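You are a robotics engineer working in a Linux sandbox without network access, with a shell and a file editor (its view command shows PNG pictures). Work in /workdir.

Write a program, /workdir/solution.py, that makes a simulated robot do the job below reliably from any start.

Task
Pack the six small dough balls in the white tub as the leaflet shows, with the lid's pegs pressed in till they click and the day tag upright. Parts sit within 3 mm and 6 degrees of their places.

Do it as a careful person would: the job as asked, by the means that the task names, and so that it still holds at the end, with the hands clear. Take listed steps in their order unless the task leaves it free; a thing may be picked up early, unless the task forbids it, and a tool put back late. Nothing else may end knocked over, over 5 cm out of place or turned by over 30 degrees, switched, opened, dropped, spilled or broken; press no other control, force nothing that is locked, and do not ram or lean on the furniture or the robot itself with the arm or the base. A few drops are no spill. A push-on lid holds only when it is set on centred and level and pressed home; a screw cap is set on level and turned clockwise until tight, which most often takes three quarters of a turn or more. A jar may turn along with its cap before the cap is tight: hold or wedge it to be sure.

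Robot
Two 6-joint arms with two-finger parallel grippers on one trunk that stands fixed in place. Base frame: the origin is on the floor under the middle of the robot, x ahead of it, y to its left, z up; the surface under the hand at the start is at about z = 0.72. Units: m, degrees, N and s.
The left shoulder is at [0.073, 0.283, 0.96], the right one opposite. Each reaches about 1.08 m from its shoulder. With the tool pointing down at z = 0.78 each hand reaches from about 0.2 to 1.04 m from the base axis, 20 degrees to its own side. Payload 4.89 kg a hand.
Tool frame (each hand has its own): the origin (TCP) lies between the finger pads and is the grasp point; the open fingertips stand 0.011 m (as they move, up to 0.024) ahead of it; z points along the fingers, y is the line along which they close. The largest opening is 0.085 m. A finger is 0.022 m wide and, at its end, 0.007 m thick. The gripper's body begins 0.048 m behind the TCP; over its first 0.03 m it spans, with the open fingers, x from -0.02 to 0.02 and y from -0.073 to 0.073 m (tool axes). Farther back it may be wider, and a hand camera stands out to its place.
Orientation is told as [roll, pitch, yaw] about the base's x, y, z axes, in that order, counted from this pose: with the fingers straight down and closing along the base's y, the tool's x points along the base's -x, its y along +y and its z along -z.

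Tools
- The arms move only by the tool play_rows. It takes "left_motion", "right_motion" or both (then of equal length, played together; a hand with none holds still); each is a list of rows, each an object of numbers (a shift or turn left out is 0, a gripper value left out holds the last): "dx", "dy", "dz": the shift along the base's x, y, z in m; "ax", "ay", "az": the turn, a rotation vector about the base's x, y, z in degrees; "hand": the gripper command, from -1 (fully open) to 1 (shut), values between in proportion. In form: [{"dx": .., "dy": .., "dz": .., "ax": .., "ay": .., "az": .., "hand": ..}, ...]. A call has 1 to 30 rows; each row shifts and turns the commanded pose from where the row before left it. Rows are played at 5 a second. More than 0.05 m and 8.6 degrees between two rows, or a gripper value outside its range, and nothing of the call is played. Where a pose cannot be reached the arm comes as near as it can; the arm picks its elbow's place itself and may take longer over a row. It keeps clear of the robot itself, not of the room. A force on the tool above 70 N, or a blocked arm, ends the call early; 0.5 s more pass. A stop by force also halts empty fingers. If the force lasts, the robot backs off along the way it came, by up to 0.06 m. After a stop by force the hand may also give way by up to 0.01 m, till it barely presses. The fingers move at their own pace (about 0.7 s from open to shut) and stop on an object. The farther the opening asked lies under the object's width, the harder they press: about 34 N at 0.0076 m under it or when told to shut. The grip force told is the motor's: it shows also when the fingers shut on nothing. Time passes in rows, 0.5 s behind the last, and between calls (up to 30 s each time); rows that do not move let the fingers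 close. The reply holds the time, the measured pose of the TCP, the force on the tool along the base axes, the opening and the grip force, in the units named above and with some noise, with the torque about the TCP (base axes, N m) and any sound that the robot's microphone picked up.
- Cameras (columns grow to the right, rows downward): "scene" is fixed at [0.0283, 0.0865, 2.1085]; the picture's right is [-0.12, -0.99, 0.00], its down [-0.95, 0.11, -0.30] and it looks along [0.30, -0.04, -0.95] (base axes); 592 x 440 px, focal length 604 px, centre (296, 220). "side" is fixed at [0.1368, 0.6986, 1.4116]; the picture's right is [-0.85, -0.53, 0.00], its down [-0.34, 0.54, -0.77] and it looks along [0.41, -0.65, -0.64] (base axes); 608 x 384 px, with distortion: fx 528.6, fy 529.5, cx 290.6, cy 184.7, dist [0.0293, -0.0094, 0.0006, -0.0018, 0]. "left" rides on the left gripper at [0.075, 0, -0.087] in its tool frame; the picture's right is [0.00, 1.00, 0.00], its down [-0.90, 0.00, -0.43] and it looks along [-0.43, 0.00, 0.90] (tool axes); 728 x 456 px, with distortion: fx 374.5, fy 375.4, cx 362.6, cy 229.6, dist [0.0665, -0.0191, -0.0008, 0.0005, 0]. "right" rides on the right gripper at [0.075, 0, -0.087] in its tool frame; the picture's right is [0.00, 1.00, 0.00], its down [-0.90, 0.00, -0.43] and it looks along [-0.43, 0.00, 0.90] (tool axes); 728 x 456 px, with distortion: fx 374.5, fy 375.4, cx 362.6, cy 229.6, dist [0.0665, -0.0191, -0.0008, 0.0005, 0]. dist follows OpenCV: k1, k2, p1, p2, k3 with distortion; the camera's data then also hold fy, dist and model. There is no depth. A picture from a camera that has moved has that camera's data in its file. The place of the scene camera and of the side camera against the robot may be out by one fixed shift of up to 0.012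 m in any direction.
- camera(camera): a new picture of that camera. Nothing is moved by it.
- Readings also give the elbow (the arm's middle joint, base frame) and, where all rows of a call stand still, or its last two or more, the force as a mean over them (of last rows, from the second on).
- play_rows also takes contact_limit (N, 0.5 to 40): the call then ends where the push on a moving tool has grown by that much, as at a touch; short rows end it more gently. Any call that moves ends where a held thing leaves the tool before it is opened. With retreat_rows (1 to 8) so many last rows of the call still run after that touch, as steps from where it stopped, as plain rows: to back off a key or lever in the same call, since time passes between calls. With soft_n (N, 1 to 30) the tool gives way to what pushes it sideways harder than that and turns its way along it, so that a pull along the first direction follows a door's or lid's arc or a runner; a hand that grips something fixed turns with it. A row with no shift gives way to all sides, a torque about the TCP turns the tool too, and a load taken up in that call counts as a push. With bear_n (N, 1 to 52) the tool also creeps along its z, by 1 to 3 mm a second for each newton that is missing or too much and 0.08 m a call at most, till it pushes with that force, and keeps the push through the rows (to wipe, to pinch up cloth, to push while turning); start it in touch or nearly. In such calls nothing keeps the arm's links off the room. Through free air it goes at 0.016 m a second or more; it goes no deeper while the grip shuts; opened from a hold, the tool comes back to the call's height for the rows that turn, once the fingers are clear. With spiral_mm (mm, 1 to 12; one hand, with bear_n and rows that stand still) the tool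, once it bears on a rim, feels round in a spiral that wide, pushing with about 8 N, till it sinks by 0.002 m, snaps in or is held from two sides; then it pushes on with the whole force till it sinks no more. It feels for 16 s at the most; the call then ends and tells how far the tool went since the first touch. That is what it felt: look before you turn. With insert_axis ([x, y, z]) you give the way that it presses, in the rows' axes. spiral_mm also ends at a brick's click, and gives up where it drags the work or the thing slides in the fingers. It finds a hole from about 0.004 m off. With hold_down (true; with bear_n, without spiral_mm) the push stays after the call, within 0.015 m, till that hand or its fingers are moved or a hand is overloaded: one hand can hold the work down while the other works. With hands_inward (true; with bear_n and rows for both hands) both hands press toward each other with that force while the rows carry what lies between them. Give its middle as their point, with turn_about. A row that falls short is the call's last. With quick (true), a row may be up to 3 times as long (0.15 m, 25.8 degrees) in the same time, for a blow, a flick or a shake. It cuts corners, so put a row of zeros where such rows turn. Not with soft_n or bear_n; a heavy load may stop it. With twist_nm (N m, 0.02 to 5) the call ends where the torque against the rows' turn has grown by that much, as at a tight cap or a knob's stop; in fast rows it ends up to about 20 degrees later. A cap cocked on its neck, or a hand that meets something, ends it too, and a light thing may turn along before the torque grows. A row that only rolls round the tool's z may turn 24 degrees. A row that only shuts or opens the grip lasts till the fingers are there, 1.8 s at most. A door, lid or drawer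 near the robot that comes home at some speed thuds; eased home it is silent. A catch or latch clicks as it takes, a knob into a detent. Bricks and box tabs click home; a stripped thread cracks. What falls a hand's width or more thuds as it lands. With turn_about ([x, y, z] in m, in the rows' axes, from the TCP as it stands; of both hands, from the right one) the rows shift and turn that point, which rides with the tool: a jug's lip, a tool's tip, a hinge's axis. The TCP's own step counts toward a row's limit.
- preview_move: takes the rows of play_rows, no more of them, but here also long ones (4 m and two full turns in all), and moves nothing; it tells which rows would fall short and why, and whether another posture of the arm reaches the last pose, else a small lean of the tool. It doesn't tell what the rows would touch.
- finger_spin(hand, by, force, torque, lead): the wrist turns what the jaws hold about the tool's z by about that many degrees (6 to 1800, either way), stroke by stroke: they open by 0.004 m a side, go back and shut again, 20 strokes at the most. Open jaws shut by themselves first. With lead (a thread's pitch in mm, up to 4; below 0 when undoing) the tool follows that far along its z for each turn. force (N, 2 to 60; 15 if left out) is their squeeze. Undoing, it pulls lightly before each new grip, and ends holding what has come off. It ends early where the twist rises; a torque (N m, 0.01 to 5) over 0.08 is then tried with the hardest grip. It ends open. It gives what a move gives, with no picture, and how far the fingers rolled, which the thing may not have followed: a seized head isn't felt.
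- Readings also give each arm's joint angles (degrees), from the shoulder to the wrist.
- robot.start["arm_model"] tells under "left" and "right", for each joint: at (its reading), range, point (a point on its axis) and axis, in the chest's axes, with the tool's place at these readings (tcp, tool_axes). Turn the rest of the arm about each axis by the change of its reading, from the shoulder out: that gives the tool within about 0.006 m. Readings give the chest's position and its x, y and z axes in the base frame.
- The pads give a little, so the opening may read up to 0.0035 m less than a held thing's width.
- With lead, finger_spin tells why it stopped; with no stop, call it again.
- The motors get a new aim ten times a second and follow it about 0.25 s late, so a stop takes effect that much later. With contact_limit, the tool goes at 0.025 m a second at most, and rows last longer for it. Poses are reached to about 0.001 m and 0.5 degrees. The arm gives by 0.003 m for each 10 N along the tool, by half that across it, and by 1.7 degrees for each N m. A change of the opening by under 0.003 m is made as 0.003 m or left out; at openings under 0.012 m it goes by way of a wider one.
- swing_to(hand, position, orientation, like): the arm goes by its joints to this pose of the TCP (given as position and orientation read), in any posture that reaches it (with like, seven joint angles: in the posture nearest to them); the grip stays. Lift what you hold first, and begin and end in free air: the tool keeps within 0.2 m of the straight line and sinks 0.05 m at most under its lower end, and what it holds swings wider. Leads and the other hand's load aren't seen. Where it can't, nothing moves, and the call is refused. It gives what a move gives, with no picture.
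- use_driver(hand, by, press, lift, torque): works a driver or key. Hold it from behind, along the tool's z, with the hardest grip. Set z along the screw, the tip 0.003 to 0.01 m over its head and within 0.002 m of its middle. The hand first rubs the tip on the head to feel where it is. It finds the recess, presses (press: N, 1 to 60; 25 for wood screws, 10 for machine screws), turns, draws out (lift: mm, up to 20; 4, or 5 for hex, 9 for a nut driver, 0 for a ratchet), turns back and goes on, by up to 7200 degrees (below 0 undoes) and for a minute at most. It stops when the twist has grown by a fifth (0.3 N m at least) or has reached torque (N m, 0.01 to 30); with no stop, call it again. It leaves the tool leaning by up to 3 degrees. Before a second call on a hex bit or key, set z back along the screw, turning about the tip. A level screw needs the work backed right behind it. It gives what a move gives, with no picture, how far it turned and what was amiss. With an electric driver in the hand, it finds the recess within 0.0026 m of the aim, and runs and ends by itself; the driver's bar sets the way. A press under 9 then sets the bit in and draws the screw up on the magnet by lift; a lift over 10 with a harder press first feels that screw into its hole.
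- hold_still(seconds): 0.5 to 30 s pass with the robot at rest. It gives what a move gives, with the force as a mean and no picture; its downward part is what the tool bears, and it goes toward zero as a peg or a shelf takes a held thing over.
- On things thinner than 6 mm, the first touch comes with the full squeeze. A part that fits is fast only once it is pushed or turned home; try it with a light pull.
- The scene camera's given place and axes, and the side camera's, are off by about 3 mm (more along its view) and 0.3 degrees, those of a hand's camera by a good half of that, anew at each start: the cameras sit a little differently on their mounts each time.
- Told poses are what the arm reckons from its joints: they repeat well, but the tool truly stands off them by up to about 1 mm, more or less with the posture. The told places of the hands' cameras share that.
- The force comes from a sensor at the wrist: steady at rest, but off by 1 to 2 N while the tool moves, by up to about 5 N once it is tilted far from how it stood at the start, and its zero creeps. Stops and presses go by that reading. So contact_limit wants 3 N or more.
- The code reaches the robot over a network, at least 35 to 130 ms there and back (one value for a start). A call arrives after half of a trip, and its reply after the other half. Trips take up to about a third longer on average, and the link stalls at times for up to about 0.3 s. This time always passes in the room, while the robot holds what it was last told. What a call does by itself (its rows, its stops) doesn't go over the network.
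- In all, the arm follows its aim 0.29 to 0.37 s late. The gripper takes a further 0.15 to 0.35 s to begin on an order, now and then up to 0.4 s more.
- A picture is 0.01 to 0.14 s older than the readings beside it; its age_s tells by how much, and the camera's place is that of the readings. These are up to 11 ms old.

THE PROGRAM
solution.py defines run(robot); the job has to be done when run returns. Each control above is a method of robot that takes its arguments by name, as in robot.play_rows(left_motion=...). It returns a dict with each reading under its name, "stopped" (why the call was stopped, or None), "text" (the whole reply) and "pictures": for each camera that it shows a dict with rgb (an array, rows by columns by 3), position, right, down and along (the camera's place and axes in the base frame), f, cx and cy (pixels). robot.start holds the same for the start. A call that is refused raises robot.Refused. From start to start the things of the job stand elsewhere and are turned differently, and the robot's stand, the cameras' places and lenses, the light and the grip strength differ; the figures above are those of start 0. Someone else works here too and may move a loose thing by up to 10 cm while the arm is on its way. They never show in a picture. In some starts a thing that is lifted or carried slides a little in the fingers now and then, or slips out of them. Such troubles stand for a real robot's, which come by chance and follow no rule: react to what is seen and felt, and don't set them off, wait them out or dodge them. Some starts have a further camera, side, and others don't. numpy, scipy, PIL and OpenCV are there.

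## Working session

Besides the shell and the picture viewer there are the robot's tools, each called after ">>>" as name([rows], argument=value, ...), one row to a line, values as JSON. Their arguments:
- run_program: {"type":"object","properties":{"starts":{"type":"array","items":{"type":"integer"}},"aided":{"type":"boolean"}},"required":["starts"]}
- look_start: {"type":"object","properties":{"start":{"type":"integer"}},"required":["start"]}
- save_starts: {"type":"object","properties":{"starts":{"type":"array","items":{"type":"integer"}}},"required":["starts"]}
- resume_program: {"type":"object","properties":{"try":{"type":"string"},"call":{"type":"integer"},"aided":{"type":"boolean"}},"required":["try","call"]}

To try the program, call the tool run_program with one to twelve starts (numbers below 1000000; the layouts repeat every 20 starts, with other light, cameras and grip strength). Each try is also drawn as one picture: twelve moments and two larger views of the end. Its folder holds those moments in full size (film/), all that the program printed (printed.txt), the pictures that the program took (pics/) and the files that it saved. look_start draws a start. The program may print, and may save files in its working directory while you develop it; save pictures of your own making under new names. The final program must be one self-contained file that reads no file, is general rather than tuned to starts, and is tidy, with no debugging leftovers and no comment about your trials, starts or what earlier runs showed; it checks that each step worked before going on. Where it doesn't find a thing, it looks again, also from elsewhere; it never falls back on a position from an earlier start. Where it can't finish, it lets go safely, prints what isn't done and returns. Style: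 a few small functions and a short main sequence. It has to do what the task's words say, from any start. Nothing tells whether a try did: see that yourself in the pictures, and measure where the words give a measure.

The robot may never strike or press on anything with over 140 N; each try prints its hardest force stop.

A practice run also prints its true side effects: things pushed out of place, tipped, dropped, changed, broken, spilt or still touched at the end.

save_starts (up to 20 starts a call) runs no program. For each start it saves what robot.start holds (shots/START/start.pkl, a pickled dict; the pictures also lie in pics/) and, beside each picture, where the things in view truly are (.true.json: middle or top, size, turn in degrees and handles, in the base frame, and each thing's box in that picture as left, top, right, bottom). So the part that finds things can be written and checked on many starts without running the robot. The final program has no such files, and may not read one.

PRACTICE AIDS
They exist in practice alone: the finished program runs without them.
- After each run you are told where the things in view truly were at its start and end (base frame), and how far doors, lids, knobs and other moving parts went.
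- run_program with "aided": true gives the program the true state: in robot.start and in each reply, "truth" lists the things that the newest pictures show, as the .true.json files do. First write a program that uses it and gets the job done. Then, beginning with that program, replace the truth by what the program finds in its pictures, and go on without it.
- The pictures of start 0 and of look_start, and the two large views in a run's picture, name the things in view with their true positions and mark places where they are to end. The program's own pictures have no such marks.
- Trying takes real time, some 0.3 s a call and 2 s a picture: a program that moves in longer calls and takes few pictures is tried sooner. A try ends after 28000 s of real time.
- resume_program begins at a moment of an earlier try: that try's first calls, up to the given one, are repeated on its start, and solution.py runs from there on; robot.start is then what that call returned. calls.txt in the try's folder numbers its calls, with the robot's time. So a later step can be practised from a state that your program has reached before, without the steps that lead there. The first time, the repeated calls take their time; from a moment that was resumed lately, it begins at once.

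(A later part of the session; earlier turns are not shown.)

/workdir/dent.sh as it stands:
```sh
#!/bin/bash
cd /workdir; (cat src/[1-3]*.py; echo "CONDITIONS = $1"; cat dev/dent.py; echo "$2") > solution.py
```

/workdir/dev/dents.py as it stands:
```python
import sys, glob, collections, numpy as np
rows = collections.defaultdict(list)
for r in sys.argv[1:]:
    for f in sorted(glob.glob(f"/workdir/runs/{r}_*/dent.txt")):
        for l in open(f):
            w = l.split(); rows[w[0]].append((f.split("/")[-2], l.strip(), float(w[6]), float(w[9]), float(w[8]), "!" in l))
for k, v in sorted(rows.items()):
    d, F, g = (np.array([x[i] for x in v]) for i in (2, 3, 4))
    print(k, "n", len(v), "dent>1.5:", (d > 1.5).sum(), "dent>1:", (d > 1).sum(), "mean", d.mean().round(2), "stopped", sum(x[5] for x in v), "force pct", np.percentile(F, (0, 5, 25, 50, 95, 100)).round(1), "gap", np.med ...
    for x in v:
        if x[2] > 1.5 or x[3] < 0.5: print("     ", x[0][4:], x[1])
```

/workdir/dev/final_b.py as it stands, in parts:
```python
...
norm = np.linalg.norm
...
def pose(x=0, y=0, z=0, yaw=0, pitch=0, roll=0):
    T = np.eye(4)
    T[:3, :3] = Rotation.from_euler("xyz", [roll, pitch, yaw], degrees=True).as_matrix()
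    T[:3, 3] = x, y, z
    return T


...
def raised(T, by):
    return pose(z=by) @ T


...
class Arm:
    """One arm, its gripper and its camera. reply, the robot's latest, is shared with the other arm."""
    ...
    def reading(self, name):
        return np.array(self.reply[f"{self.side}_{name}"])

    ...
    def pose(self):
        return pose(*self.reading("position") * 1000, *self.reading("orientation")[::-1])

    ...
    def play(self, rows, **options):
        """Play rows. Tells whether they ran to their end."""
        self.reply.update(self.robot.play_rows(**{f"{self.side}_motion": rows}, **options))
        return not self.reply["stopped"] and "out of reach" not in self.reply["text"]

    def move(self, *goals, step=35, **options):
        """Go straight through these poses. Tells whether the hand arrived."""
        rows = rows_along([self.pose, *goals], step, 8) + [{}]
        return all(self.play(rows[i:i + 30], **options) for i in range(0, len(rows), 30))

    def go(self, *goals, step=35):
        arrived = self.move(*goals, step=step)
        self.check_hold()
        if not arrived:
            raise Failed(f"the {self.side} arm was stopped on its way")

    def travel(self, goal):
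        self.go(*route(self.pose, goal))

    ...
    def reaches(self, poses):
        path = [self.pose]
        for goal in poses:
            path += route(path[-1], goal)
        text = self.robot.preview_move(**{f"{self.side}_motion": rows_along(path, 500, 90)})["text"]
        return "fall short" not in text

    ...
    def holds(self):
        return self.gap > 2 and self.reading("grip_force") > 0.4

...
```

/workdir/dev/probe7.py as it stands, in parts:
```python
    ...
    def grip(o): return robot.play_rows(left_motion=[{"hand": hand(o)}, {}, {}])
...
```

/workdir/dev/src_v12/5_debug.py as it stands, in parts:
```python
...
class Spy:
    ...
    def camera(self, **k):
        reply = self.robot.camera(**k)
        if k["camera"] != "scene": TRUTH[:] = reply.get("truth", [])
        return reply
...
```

```bash
cd /workdir && cat > dev/dent.py <<'EOF'

def log(*a): pass
def travelled(a): pass
def note(*a): pass
def six(*a): return ""
def width(robot, arm, c):
    reply = robot.camera(camera=arm.side)
    rgb = cv2.GaussianBlur(reply["pictures"][arm.side]["rgb"].astype(np.float32), (0, 0), 1.2)
    warm = (rgb[..., 0] - rgb[..., 2]) / (rgb[..., 0] + 40)
    best = 0
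    for row in range(275, 325, 5):
        line = warm[row - 2:row + 3].mean(0); g = np.gradient(line)
        def peak(v, lo):
            k = int(np.argmax(v[1:-1])) + 1
            return lo + k + 0.5 * (v[k - 1] - v[k + 1]) / min(v[k - 1] - 2 * v[k] + v[k + 1], -1e-6)
        best = max(best, peak(-g[422:452], 422) - peak(g[274:304], 274))
    t = min((t for t in reply["truth"] if t["name"] == "small dough ball"), key=lambda t: norm(np.array(t["centre"]) * 1000 - c))
    return best * (1 + (arm.pose[2, 3] - c[2] - 16) / 125), t
def run(robot):
    reply = dict(robot.start)
    balls = [np.array(t["centre"]) * 1000 for t in robot.start["truth"] if t["name"] == "small dough ball"]
    arm = Arm(robot, "left", reply)
    rng = np.random.default_rng(int(balls[0][0] * 10 + balls[0][1]) + SEED)
    order = rng.permutation(len(CONDITIONS))
    def show(): return f"{arm.gap:.1f} {arm.reading('grip_force')} {arm.reading('force')[2]}"
    for i, c in enumerate(balls):
        name, dz, seq = CONDITIONS[order[i % len(order)]]
        for trial in range(TRIALS):
            hand = pose(c[0], c[1], c[2] + 16.3 + dz + rng.normal() * 0.5, rng.uniform(-60, 10)) @ pose(*rng.normal(size=2) * 0.5)
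            if trial == 0:
                if not arm.reaches([hand]): break
                arm.travel(hand @ pose(z=50)); arm.grip(64); arm.go(hand, step=12)
                before, t = width(robot, arm, c)
            elif not arm.move(hand): break
            z = arm.pose[2, 3] - c[2]
            out = [close(arm, o, show) for o in seq]
            arm.move(raised(hand, 20), step=8); up = show()
            arm.move(hand, step=8); arm.opening = 0; arm.grip(64)
            after, t = width(robot, arm, c)
            c[:2] = np.array(t["centre"][:2]) * 1000
            dent = 52 * (1 - after / before)
            with open("dent.txt", "a") as f: print(name, i, trial, f"{z:.1f} {t['centre'][2]*1000 - c[2]:.1f} {before:.0f} {dent:.1f} :", up, ":", *out, t.get("size") if dent > 1.5 else "", file=f)
            if dent > 2: break
        arm.go(arm.pose @ pose(z=50))
def close(arm, o, show):
    rows = [{"hand": 1 - o / 42.65}, {}, {}] if o > 10 else [{"dz": o / 1000}, {}]
    ok = arm.play(rows)
    return show() + (" ." if ok else " !")
EOF
./dent.sh '[("hi49u46",1.5,(49,2,46)),("hi46",1.5,(46,)),("49u46",0,(49,2,46))]' 'TRIALS, SEED = 10, 1'
```

```text
(no output)
```

>>> run_program(starts=[313,227,310,319,312,314], aided=true)

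```text
start 313: the program ran to its end; ended at 226 s after 159 calls; force stops 0; side effects: none; picture: runs/065_start313/film.png
truly, at the start (base frame, m): white dough tub middle [0.471, -0.096, 0.746], turned -94.0 degrees; long divider middle [0.319, -0.072, 0.743], turned -77.0 degrees; short divider middle [0.284, -0.08, 0.743], turned -77.0 degrees; short divider middle [0.249, -0.088, 0.743], turned -77.0 degrees; small dough ball middle [0.348, 0.225, 0.741], turned 82.0 degrees; small dough ball middle [0.336, 0.146, 0.741], turned 132.0 degrees; small dough ball middle [0.427, 0.214, 0.741], turned -178.0 degrees; small dough ball middle [0.416, 0.135, 0.741], turned -128.0 degrees; small dough ball middle [0.506, 0.202, 0.741], turned -78.0 degrees; small dough ball middle [0.495, 0.123, 0.741], turned -28.0 degrees; blue tub lid middle [0.441, -0.341, 0.736], turned -2.0 degrees; yellow day tag middle [0.262, -0.35, 0.748], turned -87.0 degrees; red locking peg middle [0.257, -0.253, 0.741], turned 93.0 degrees; red locking peg middle [0.26, -0.296, 0.741], turned 93.0 degrees; leaflet middle [0.728, -0.147, 0.841], turned -90.0 degrees; oiled steel tray middle [0.421, 0.174, 0.724], turned -98.0 degrees
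truly, at the end (base frame, m): white dough tub middle [0.471, -0.096, 0.746], turned -94.0 degrees; long divider middle [0.319, -0.072, 0.743], turned -77.0 degrees; short divider middle [0.284, -0.08, 0.743], turned -77.0 degrees; short divider middle [0.249, -0.088, 0.743], turned -77.0 degrees; small dough ball middle [0.345, 0.225, 0.741], turned 84.0 degrees; small dough ball middle [0.337, 0.147, 0.741], turned 137.0 degrees; small dough ball middle [0.429, 0.217, 0.74], turned 179.0 degrees; small dough ball middle [0.416, 0.134, 0.741], turned -129.0 degrees; small dough ball middle [0.507, 0.204, 0.741], turned -81.0 degrees; small dough ball middle [0.494, 0.124, 0.741], turned -28.0 degrees; blue tub lid middle [0.441, -0.341, 0.736], turned -2.0 degrees; yellow day tag middle [0.262, -0.35, 0.748], turned -87.0 degrees; red locking peg middle [0.257, -0.253, 0.741], turned 93.0 degrees; red locking peg middle [0.26, -0.296, 0.741], turned 93.0 degrees; oiled steel tray middle [0.421, 0.174, 0.724], turned -98.0 degrees; leaflet middle [0.728, -0.147, 0.841], turned -90.0 degrees

start 227: the program ran to its end; ended at 575 s after 405 calls; force stops 0; side effects: none; picture: runs/065_start227/film.png
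truly, at the start (base frame, m): white dough tub middle [0.606, -0.145, 0.746], turned -99.0 degrees; long divider middle [0.446, -0.129, 0.743], turned -92.0 degrees; short divider middle [0.41, -0.128, 0.743], turned -92.0 degrees; short divider middle [0.374, -0.127, 0.743], turned -92.0 degrees; small dough ball middle [0.519, 0.186, 0.741], turned 78.0 degrees; small dough ball middle [0.502, 0.108, 0.741], turned 128.0 degrees; small dough ball middle [0.597, 0.169, 0.741], turned 178.0 degrees; small dough ball middle [0.58, 0.091, 0.741], turned -132.0 degrees; small dough ball middle [0.675, 0.153, 0.741], turned -82.0 degrees; small dough ball middle [0.659, 0.075, 0.741], turned -32.0 degrees; blue tub lid middle [0.595, -0.39, 0.736], turned 0.0 degrees; yellow day tag middle [0.4, -0.404, 0.748], turned -88.0 degrees; red locking peg middle [0.397, -0.308, 0.741], turned 92.0 degrees; red locking peg middle [0.398, -0.351, 0.741], turned 92.0 degrees; brown takeaway box lid flap middle [0.64, -0.537, 0.721], turned to 0.0 degrees (shut 90.0, open 0.0); oiled steel tray middle [0.589, 0.13, 0.724], turned -102.0 degrees
truly, at the end (base frame, m): white dough tub middle [0.606, -0.145, 0.746], turned -99.0 degrees; long divider middle [0.446, -0.129, 0.743], turned -92.0 degrees; short divider middle [0.41, -0.128, 0.743], turned -92.0 degrees; short divider middle [0.374, -0.127, 0.743], turned -92.0 degrees; small dough ball middle [0.514, 0.195, 0.741], turned 87.0 degrees; small dough ball middle [0.505, 0.109, 0.741], turned 129.0 degrees; small dough ball middle [0.598, 0.172, 0.741], turned 179.0 degrees; small dough ball middle [0.58, 0.092, 0.741], turned -135.0 degrees; small dough ball middle [0.675, 0.154, 0.741], turned -84.0 degrees;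 small dough ball middle [0.659, 0.077, 0.741], turned -26.0 degrees; blue tub lid middle [0.595, -0.39, 0.736], turned 0.0 degrees; yellow day tag middle [0.4, -0.404, 0.748], turned -88.0 degrees; red locking peg middle [0.397, -0.308, 0.741], turned 92.0 degrees; red locking peg middle [0.398, -0.351, 0.741], turned 92.0 degrees; oiled steel tray middle [0.589, 0.13, 0.724], turned -102.0 degrees; leaflet middle [0.902, -0.121, 0.841], turned -79.0 degrees
truly, parts that move: brown takeaway box lid flap turns from 90 (shut) to 0 (open) degrees: 0 at the start, 0 to 0 on the way, 0 at the end

start 310: the program ran to its end; ended at 687 s after 465 calls; force stops 0; side effects: none; picture: runs/065_start310/film.png
truly, at the start (base frame, m): white dough tub middle [0.45, 0.014, 0.746], turned -90.0 degrees; long divider middle [0.321, 0.037, 0.743], turned -81.0 degrees; short divider middle [0.285, 0.031, 0.743], turned -81.0 degrees; short divider middle [0.25, 0.025, 0.743], turned -81.0 degrees; small dough ball middle [0.36, 0.368, 0.741], turned 72.0 degrees; small dough ball middle [0.335, 0.292, 0.741], turned 122.0 degrees; small dough ball middle [0.436, 0.343, 0.741], turned 172.0 degrees; small dough ball middle [0.411, 0.267, 0.741], turned -138.0 degrees; small dough ball middle [0.512, 0.319, 0.741], turned -88.0 degrees; small dough ball middle [0.487, 0.243, 0.741], turned -38.0 degrees; blue tub lid middle [0.44, -0.223, 0.736], turned 0.0 degrees; yellow day tag middle [0.237, -0.236, 0.748], turned -87.0 degrees; red locking peg middle [0.233, -0.139, 0.741], turned 93.0 degrees; red locking peg middle [0.235, -0.182, 0.741], turned 93.0 degrees; oiled steel tray middle [0.424, 0.305, 0.724], turned -108.0 degrees; leaflet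 middle [0.739, 0.011, 0.841], turned -94.0 degrees
truly, at the end (base frame, m): white dough tub middle [0.45, 0.014, 0.746], turned -90.0 degrees; long divider middle [0.321, 0.037, 0.743], turned -81.0 degrees; short divider middle [0.285, 0.031, 0.743], turned -81.0 degrees; short divider middle [0.25, 0.025, 0.743], turned -81.0 degrees; small dough ball middle [0.36, 0.367, 0.741], turned 71.0 degrees; small dough ball middle [0.336, 0.294, 0.741], turned 123.0 degrees; small dough ball middle [0.434, 0.34, 0.741], turned 172.0 degrees; small dough ball middle [0.413, 0.263, 0.741], turned -139.0 degrees; small dough ball middle [0.512, 0.312, 0.741], turned -90.0 degrees; small dough ball middle [0.486, 0.246, 0.741], turned -37.0 degrees; blue tub lid middle [0.44, -0.223, 0.736], turned 0.0 degrees; yellow day tag middle [0.237, -0.236, 0.748], turned -87.0 degrees; red locking peg middle [0.233, -0.139, 0.741], turned 93.0 degrees; red locking peg middle [0.235, -0.182, 0.741], turned 93.0 degrees; oiled steel tray middle [0.424, 0.305, 0.724], turned -108.0 degrees; divider rack middle [0.285, 0.031, 0.729], turned -81.0 degrees

start 319: the program ran to its end; ended at 468 s after 337 calls; force stops 0; side effects: none; picture: runs/065_start319/film.png
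truly, at the start (base frame, m): white dough tub middle [0.64, 0.056, 0.746], turned -93.0 degrees; long divider middle [0.467, 0.026, 0.743], turned -75.0 degrees; short divider middle [0.432, 0.017, 0.743], turned -75.0 degrees; short divider middle [0.398, 0.008, 0.743], turned -75.0 degrees; small dough ball middle [0.444, 0.354, 0.741], turned 89.0 degrees; small dough ball middle [0.442, 0.274, 0.741], turned 139.0 degrees; small dough ball middle [0.524, 0.353, 0.741], turned -171.0 degrees; small dough ball middle [0.522, 0.273, 0.741], turned -121.0 degrees; small dough ball middle [0.604, 0.351, 0.741], turned -71.0 degrees; small dough ball middle [0.602, 0.271, 0.741], turned -21.0 degrees; blue tub lid middle [0.593, -0.18, 0.736], turned 2.0 degrees; yellow day tag middle [0.411, -0.219, 0.748], turned -95.0 degrees; red locking peg middle [0.419, -0.122, 0.741], turned 85.0 degrees; red locking peg middle [0.415, -0.165, 0.741], turned 85.0 degrees; peg holder middle [0.414, -0.177, 0.729], turned -95.0 degrees; brown takeaway box lid flap middle [0.64, -0.337, 0.721], turned to 0.0 degrees (shut 90.0, open 0.0)
truly, at the end (base frame, m): white dough tub middle [0.64, 0.056, 0.746], turned -93.0 degrees; long divider middle [0.467, 0.026, 0.743], turned -75.0 degrees; short divider middle [0.432, 0.017, 0.743], turned -75.0 degrees; short divider middle [0.398, 0.008, 0.743], turned -75.0 degrees; small dough ball middle [0.444, 0.353, 0.741], turned 89.0 degrees; small dough ball middle [0.443, 0.275, 0.741], turned 141.0 degrees; small dough ball middle [0.523, 0.356, 0.741], turned -170.0 degrees; small dough ball middle [0.522, 0.273, 0.741], turned -121.0 degrees; small dough ball middle [0.606, 0.356, 0.74], turned -71.0 degrees; small dough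 ball middle [0.605, 0.275, 0.741], turned -20.0 degrees; blue tub lid middle [0.593, -0.18, 0.736], turned 2.0 degrees; yellow day tag middle [0.411, -0.219, 0.748], turned -95.0 degrees; red locking peg middle [0.419, -0.122, 0.741], turned 85.0 degrees; red locking peg middle [0.415, -0.165, 0.741], turned 85.0 degrees; oiled steel tray middle [0.523, 0.313, 0.724], turned -91.0 degrees; divider rack middle [0.432, 0.017, 0.729], turned -75.0 degrees
truly, parts that move: brown takeaway box lid flap turns from 90 (shut) to 0 (open) degrees: 0 at the start, 0 to 0 on the way, 0 at the end

start 312: the program ran to its end; ended at 633 s after 465 calls; force stops 0; side effects: none; picture: runs/065_start312/film.png
truly, at the start (base frame, m): white dough tub middle [0.484, -0.004, 0.746], turned -94.0 degrees; long divider middle [0.355, -0.01, 0.743], turned -91.0 degrees; short divider middle [0.319, -0.009, 0.743], turned -91.0 degrees; short divider middle [0.283, -0.009, 0.743], turned -91.0 degrees; small dough ball middle [0.335, 0.311, 0.741], turned 106.0 degrees; small dough ball middle [0.357, 0.234, 0.741], turned 156.0 degrees; small dough ball middle [0.412, 0.332, 0.741], turned -154.0 degrees; small dough ball middle [0.434, 0.255, 0.741], turned -104.0 degrees; small dough ball middle [0.489, 0.354, 0.741], turned -54.0 degrees; small dough ball middle [0.511, 0.277, 0.741], turned -4.0 degrees; blue tub lid middle [0.445, -0.24, 0.736], turned 0.0 degrees; yellow day tag middle [0.26, -0.267, 0.748], turned -77.0 degrees; red locking peg middle [0.239, -0.173, 0.741], turned 103.0 degrees; red locking peg middle [0.248, -0.215, 0.741], turned 103.0 degrees; rice dough plug middle [0.575, 0.645, 0.737], turned 90.0 degrees; oiled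 steel tray middle [0.423, 0.294, 0.724], turned -74.0 degrees
truly, at the end (base frame, m): white dough tub middle [0.484, -0.004, 0.746], turned -94.0 degrees; long divider middle [0.355, -0.01, 0.743], turned -91.0 degrees; short divider middle [0.319, -0.009, 0.743], turned -91.0 degrees; short divider middle [0.283, -0.009, 0.743], turned -91.0 degrees; small dough ball middle [0.335, 0.309, 0.741], turned 102.0 degrees; small dough ball middle [0.359, 0.233, 0.741], turned 155.0 degrees; small dough ball middle [0.411, 0.331, 0.741], turned -159.0 degrees; small dough ball middle [0.436, 0.252, 0.741], turned -101.0 degrees; small dough ball middle [0.49, 0.354, 0.741], turned -52.0 degrees; small dough ball middle [0.515, 0.272, 0.741], turned -6.0 degrees; blue tub lid middle [0.445, -0.24, 0.736], turned 0.0 degrees; yellow day tag middle [0.26, -0.267, 0.748], turned -77.0 degrees; red locking peg middle [0.239, -0.173, 0.741], turned 103.0 degrees; red locking peg middle [0.248, -0.215, 0.741], turned 103.0 degrees; oiled steel tray middle [0.423, 0.294, 0.724], turned -74.0 degrees; divider rack middle [0.319, -0.009, 0.729], turned -91.0 degrees

start 314: the program ran to its end; ended at 641 s after 465 calls; force stops 0; side effects: none; picture: runs/065_start314/film.png
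truly, at the start (base frame, m): white dough tub middle [0.534, 0.003, 0.746], turned -92.0 degrees; long divider middle [0.404, -0.014, 0.743], turned -95.0 degrees; short divider middle [0.368, -0.011, 0.743], turned -95.0 degrees; short divider middle [0.332, -0.007, 0.743], turned -95.0 degrees; small dough ball middle [0.404, 0.316, 0.741], turned 83.0 degrees; small dough ball middle [0.395, 0.237, 0.741], turned 133.0 degrees; small dough ball middle [0.484, 0.306, 0.741], turned -177.0 degrees; small dough ball middle [0.474, 0.227, 0.741], turned -127.0 degrees; small dough ball middle [0.563, 0.297, 0.741], turned -77.0 degrees; small dough ball middle [0.553, 0.217, 0.741], turned -27.0 degrees; blue tub lid middle [0.535, -0.236, 0.736], turned 1.0 degrees; yellow day tag middle [0.291, -0.276, 0.748], turned -119.0 degrees; red locking peg middle [0.339, -0.191, 0.741], turned 61.0 degrees; red locking peg middle [0.318, -0.229, 0.741], turned 61.0 degrees; oiled steel tray middle [0.479, 0.267, 0.724], turned -97.0 degrees; divider rack middle [0.368, -0.011, 0.729], turned -95.0 degrees
truly, at the end (base frame, m): white dough tub middle [0.534, 0.003, 0.746], turned -92.0 degrees; long divider middle [0.404, -0.014, 0.743], turned -95.0 degrees; short divider middle [0.368, -0.011, 0.743], turned -95.0 degrees; short divider middle [0.332, -0.007, 0.743], turned -95.0 degrees; small dough ball middle [0.402, 0.317, 0.741], turned 81.0 degrees; small dough ball middle [0.39, 0.239, 0.741], turned 131.0 degrees; small dough ball middle [0.483, 0.313, 0.741], turned 176.0 degrees; small dough ball middle [0.477, 0.229, 0.741], turned -130.0 degrees; small dough ball middle [0.561, 0.299, 0.741], turned -82.0 degrees; small dough ball middle [0.555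, 0.22, 0.741], turned -19.0 degrees; blue tub lid middle [0.535, -0.236, 0.736], turned 1.0 degrees; yellow day tag middle [0.291, -0.276, 0.748], turned -119.0 degrees; red locking peg middle [0.339, -0.191, 0.741], turned 61.0 degrees; red locking peg middle [0.318, -0.229, 0.741], turned 61.0 degrees; oiled steel tray middle [0.479, 0.267, 0.724], turned -97.0 degrees; leaflet middle [0.765, 0.103, 0.841], turned -93.0 degrees
```

```bash
cd /workdir && cp dev/final_b.py solution.py; python dev/dents.py 065; head -12 runs/065_start313/dent.txt
```

```text
49u46 n 104 dent>1.5: 8 dent>1: 15 mean -7.9 stopped 37 force pct [0.  0.9 1.7 2.4 3.7 4.6] gap 46.4
      start227 49u46 0 2 16.5 4.0 149 -852.4 : 45.9 0.1 -0.1 : 48.7 1.2 1.0 . 48.4 1.3 -0.8 . 47.1 7.1 0.2 !
      start227 49u46 0 3 16.1 0.0 149 1.6 : 46.5 1.3 -0.8 : 48.7 0.1 0.3 . 48.7 0.0 0.4 . 46.8 0.6 0.6 ! [0.052, 0.052, 0.034]
      start227 49u46 0 6 16.1 0.0 149 1.7 : 45.3 2.7 -0.8 : 48.7 0.1 -0.2 ! 49.3 0.5 -0.8 . 45.3 2.5 0.0 . [0.052, 0.052, 0.034]
      start227 49u46 0 7 17.2 0.0 149 1.6 : 46.5 1.6 -0.8 : 47.7 1.7 2.0 . 47.7 1.4 -0.6 . 46.5 1.5 0.2 ! [0.052, 0.052, 0.034]
      start227 49u46 3 7 16.7 0.0 148 1.7 : 46.8 1.5 -0.9 : 48.7 0.2 -0.2 ! 48.7 0.9 -0.3 . 46.8 1.2 1.0 ! [0.052, 0.052, 0.034]
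      start227 49u46 3 8 16.3 0.0 148 1.4 : 46.5 0.1 -0.5 : 49.3 0.4 0.3 . 48.7 0.1 -0.1 . 46.8 0.8 0.0 !
      start313 49u46 2 0 16.2 -1.0 153 3.5 : 46.0 0.0 0.0 : 49.6 0.2 0.1 ! 49.6 0.1 -0.6 . 47.2 0.1 -0.1 ! [0.052, 0.052, 0.034]
      start313 49u46 5 2 16.4 0.0 153 2.0 : 46.8 0.8 -0.8 : 48.8 0.1 0.6 . 48.8 0.7 -0.5 . 46.8 1.1 0.0 ! [0.052, 0.052, 0.034]
      start319 49u46 5 3 16.2 0.0 151 1.7 : 46.1 0.1 -0.4 : 48.2 2.2 0.5 . 48.2 1.7 -0.7 . 47.5 5.5 0.2 ! [0.052, 0.052, 0.034]
      start319 49u46 5 8 15.2 0.0 151 1.8 : 46.1 1.1 -1.6 : 49.0 0.0 0.3 . 49.0 0.1 -0.2 . 46.1 1.9 0.3 . [0.052, 0.052, 0.034]
hi46 n 87 dent>1.5: 10 dent>1: 22 mean 0.27 stopped 25 force pct [0.  0.9 1.6 2.1 4.2 4.9] gap 46.7
      start227 hi46 4 3 16.5 0.0 149 1.7 : 46.8 1.5 -0.7 : 46.5 1.4 -0.4 ! [0.052, 0.052, 0.034]
      start227 hi46 4 4 17.9 0.0 149 1.9 : 45.0 2.4 -0.7 : 45.0 2.7 0.7 . [0.052, 0.052, 0.034]
      start227 hi46 4 6 17.8 0.0 149 2.0 : 46.8 1.6 -0.1 : 46.8 0.7 0.2 ! [0.052, 0.052, 0.034]
      start227 hi46 4 7 18.5 0.0 149 2.1 : 46.5 1.1 -0.6 : 46.5 1.2 0.9 . [0.052, 0.052, 0.034]
      start312 hi46 3 1 18.4 0.0 151 -0.4 : 46.0 0.0 -0.7 : 47.2 1.9 0.8 .
      start312 hi46 3 3 17.2 0.0 151 -0.3 : 49.7 0.1 0.3 : 44.5 22.7 7.5 .
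      start312 hi46 3 5 17.7 0.0 151 1.6 : 46.8 2.3 -0.7 : 46.8 1.8 0.8 ! [0.052, 0.052, 0.034]
      start312 hi46 3 6 17.9 0.0 151 1.6 : 46.4 1.6 -0.7 : 46.4 1.3 0.4 . [0.052, 0.052, 0.034]
      start313 hi46 0 3 18.1 0.0 154 2.9 : 46.4 1.1 -0.5 : 46.4 1.0 -0.1 ! [0.052, 0.052, 0.034]
      start313 hi46 3 0 17.0 0.0 154 3.1 : 46.4 0.4 -1.0 : 46.4 0.9 0.0 ! [0.052, 0.052, 0.034]
      start319 hi46 0 0 17.7 0.0 151 2.1 : 46.8 1.2 -1.4 : 46.8 0.6 -0.4 ! [0.052, 0.052, 0.034]
      start319 hi46 3 2 17.0 0.0 151 2.3 : 45.7 0.1 -0.4 : 46.1 18.4 1.5 ! [0.052, 0.052, 0.034]
hi49u46 n 99 dent>1.5: 9 dent>1: 14 mean 0.15 stopped 30 force pct [0.  0.1 1.5 2.4 3.8 4.2] gap 46.4
      start227 hi49u46 2 3 16.1 0.0 149 2.5 : 46.5 1.2 -1.0 : 49.3 1.5 1.6 . 49.3 0.6 -0.1 . 46.8 1.5 0.6 ! [0.052, 0.052, 0.034]
      start227 hi49u46 5 1 17.6 0.0 148 0.9 : 46.5 0.1 0.1 : 49.3 0.7 0.9 . 48.7 0.7 0.6 . 54.9 1.9 0.3 !
      start227 hi49u46 5 5 17.9 0.0 148 1.6 : 46.5 0.8 -0.5 : 48.7 0.0 0.8 . 48.7 0.3 0.6 . 46.5 0.7 0.3 ! [0.052, 0.052, 0.034]
      start227 hi49u46 5 6 18.5 0.0 148 1.5 : 45.6 0.0 0.3 : 48.7 0.0 0.3 . 48.7 0.1 0.1 . 45.9 0.7 0.5 .
      start227 hi49u46 5 9 17.6 0.0 148 1.6 : 45.3 1.8 -0.8 : 49.3 0.4 0.7 . 49.3 0.1 0.3 . 45.3 1.6 0.6 . [0.052, 0.052, 0.034]
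      start313 hi49u46 1 4 17.6 0.0 153 2.8 : 46.0 0.1 -0.3 : 49.2 0.6 0.4 . 49.2 0.9 0.0 . 46.4 0.2 0.8 ! [0.052, 0.052, 0.034]
      start313 hi49u46 4 3 17.6 0.0 153 3.4 : 46.0 1.1 -1.1 : 49.2 1.5 0.5 . 49.2 0.9 -0.7 . 46.0 0.3 0.2 ! [0.052, 0.052, 0.034]
      start314 hi49u46 5 4 17.5 0.0 147 0.1 : 46.5 0.0 0.1 : 47.9 2.7 1.0 . 47.9 2.8 -0.5 . 47.3 3.8 -0.3 !
      start319 hi49u46 4 1 18.0 0.0 150 1.9 : 46.8 0.9 -0.5 : 47.9 1.4 0.4 . 47.9 2.0 -0.5 . 46.8 0.9 0.2 ! [0.052, 0.052, 0.034]
      start319 hi49u46 4 3 17.5 -1.0 150 2.0 : 44.6 0.0 -0.3 : 49.0 0.2 0.0 ! 49.0 0.2 -0.8 . 45.7 2.7 -0.2 . [0.052, 0.052, 0.034]
      start319 hi49u46 4 4 10.6 -1.0 150 1.9 : 46.4 1.6 -1.6 : 49.0 0.2 -0.2 . 49.0 0.2 -0.8 . 46.4 1.4 -0.1 . [0.052, 0.052, 0.034]
      start319 hi49u46 4 5 18.1 -1.0 150 2.0 : 46.1 0.1 -0.7 : 49.3 0.1 -0.1 . 49.3 0.0 0.0 . 46.4 1.1 -0.3 . [0.052, 0.052, 0.034]
hi46 0 0 17.8 0.0 154 -0.1 : 44.8 4.4 -1.0 : 44.8 4.6 2.2 . 
hi46 0 1 17.6 0.0 154 0.2 : 44.0 4.9 -0.5 : 44.4 5.1 2.6 . 
hi46 0 2 17.8 0.0 154 0.4 : 44.4 4.2 -0.7 : 44.4 6.0 3.6 . 
hi46 0 3 18.1 0.0 154 2.9 : 46.4 1.1 -0.5 : 46.4 1.0 -0.1 ! [0.052, 0.052, 0.034]
hi49u46 1 0 17.9 0.0 153 -0.0 : 46.0 3.1 -0.8 : 48.4 1.8 0.5 . 48.4 1.5 -0.4 . 46.0 3.0 -0.6 . 
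hi49u46 1 1 18.3 0.0 153 -0.1 : 44.4 2.6 -0.8 : 48.8 0.8 0.5 . 48.8 0.2 -0.2 . 44.4 2.5 1.3 . 
hi49u46 1 2 17.1 0.0 153 -0.1 : 46.0 2.7 -0.8 : 48.4 1.1 1.9 . 48.0 1.3 -0.1 . 46.0 2.6 -0.4 . 
hi49u46 1 3 17.4 0.0 153 0.2 : 45.2 3.4 -0.8 : 49.2 1.7 1.5 . 48.8 0.9 -0.4 . 45.2 3.5 -0.3 . 
hi49u46 1 4 17.6 0.0 153 2.8 : 46.0 0.1 -0.3 : 49.2 0.6 0.4 . 49.2 0.9 0.0 . 46.4 0.2 0.8 ! [0.052, 0.052, 0.034]
49u46 2 0 16.2 -1.0 153 3.5 : 46.0 0.0 0.0 : 49.6 0.2 0.1 ! 49.6 0.1 -0.6 . 47.2 0.1 -0.1 ! [0.052, 0.052, 0.034]
hi46 3 0 17.0 0.0 154 3.1 : 46.4 0.4 -1.0 : 46.4 0.9 0.0 ! [0.052, 0.052, 0.034]
hi49u46 4 0 18.5 0.0 153 0.1 : 46.0 2.3 -0.5 : 48.0 1.6 0.9 . 48.0 1.5 -0.6 . 46.0 2.9 -0.5 . 
```

```bash
cd /workdir && cat > dev/dent.py <<'EOF'

def log(*a): pass
def travelled(a): pass
def note(*a): pass
def six(*a): return ""
def run(robot):
    reply = dict(robot.start)
    balls = [np.array(t["centre"]) * 1000 for t in robot.start["truth"] if t["name"] == "small dough ball"]
    arm = Arm(robot, "left", reply)
    rng = np.random.default_rng(int(balls[0][0] * 10 + balls[0][1]) + SEED)
    order = rng.permutation(len(CONDITIONS))
    def show(): return f"{arm.gap:.1f} {arm.reading('grip_force')}"
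    names = []
    for i, c in enumerate(balls):
        opening = CONDITIONS[order[i % len(order)]]
        names.append(f"{opening}@{c[0]:.0f},{c[1]:.0f}")
        for trial in range(TRIALS):
            hand = pose(c[0], c[1], c[2] + 16.5 + rng.normal() * 0.3, rng.uniform(-60, 10)) @ pose(*rng.normal(size=2) * 0.3)
            if trial == 0:
                if not arm.reaches([hand]): break
                arm.travel(hand @ pose(z=50)); arm.grip(64); arm.go(hand, step=12)
            elif not arm.move(hand): break
            out = []
            for closer in (0, 1.3, 2.6):
                if closer: arm.grip(51)
                arm.grip(opening - closer); reply.update(robot.hold_still(seconds=1)); out.append(show())
                if arm.reading("grip_force") > 0.9: break
            ok = arm.move(raised(hand, 20), step=8); low = arm.holds()
            if low:
                up = raised(hand, 62); far = pose(0, -260) @ up @ pose(yaw=-20)
                ok &= arm.move(up, step=15); ok &= arm.move(far); ok &= arm.move(up); 
            mid = show(); held = arm.holds()
            arm.move(raised(hand, 20), step=15); arm.move(hand, step=8); arm.grip(64)
            with open("dent.txt", "a") as f: print(opening, i, trial, int(ok), int(low), int(held), mid, ":", *out, file=f)
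            if low and not held: break
        arm.move(arm.pose @ pose(z=50))
    print(*names)
EOF
./dent.sh '[45, 46, 46.7]' 'TRIALS, SEED = 6, 2'
cat > dev/dents.py <<'EOF'
import sys, glob, collections, numpy as np
rows = collections.defaultdict(list)
for r in sys.argv[1:]:
    for f in sorted(glob.glob(f"/workdir/runs/{r}_*/dent.txt")):
        for l in open(f):
            w = l.split(); rows[w[0]].append((f.split("/")[-2], w))
for k, v in sorted(rows.items()):
    print(k, "n", len(v), "lost at lift", sum(w[4] == "0" for _, w in v), "lost on the way", sum(w[4] == "1" and w[5] == "0" for _, w in v), "stops while held", sum(w[3] == "0" and w[5] == "1" for _, w in v), "tightened", sum(len(w) > 11 for _, w in v), "force", np.percentile([float(w[7]) for _, w in v if w[5] == "1"], (0, 5, 25, 50, 95)).round(1))
    for s, w in v:
        if w[5] == "0": print("     ", s[9:], *w)
EOF
```

```text
(no output)
```

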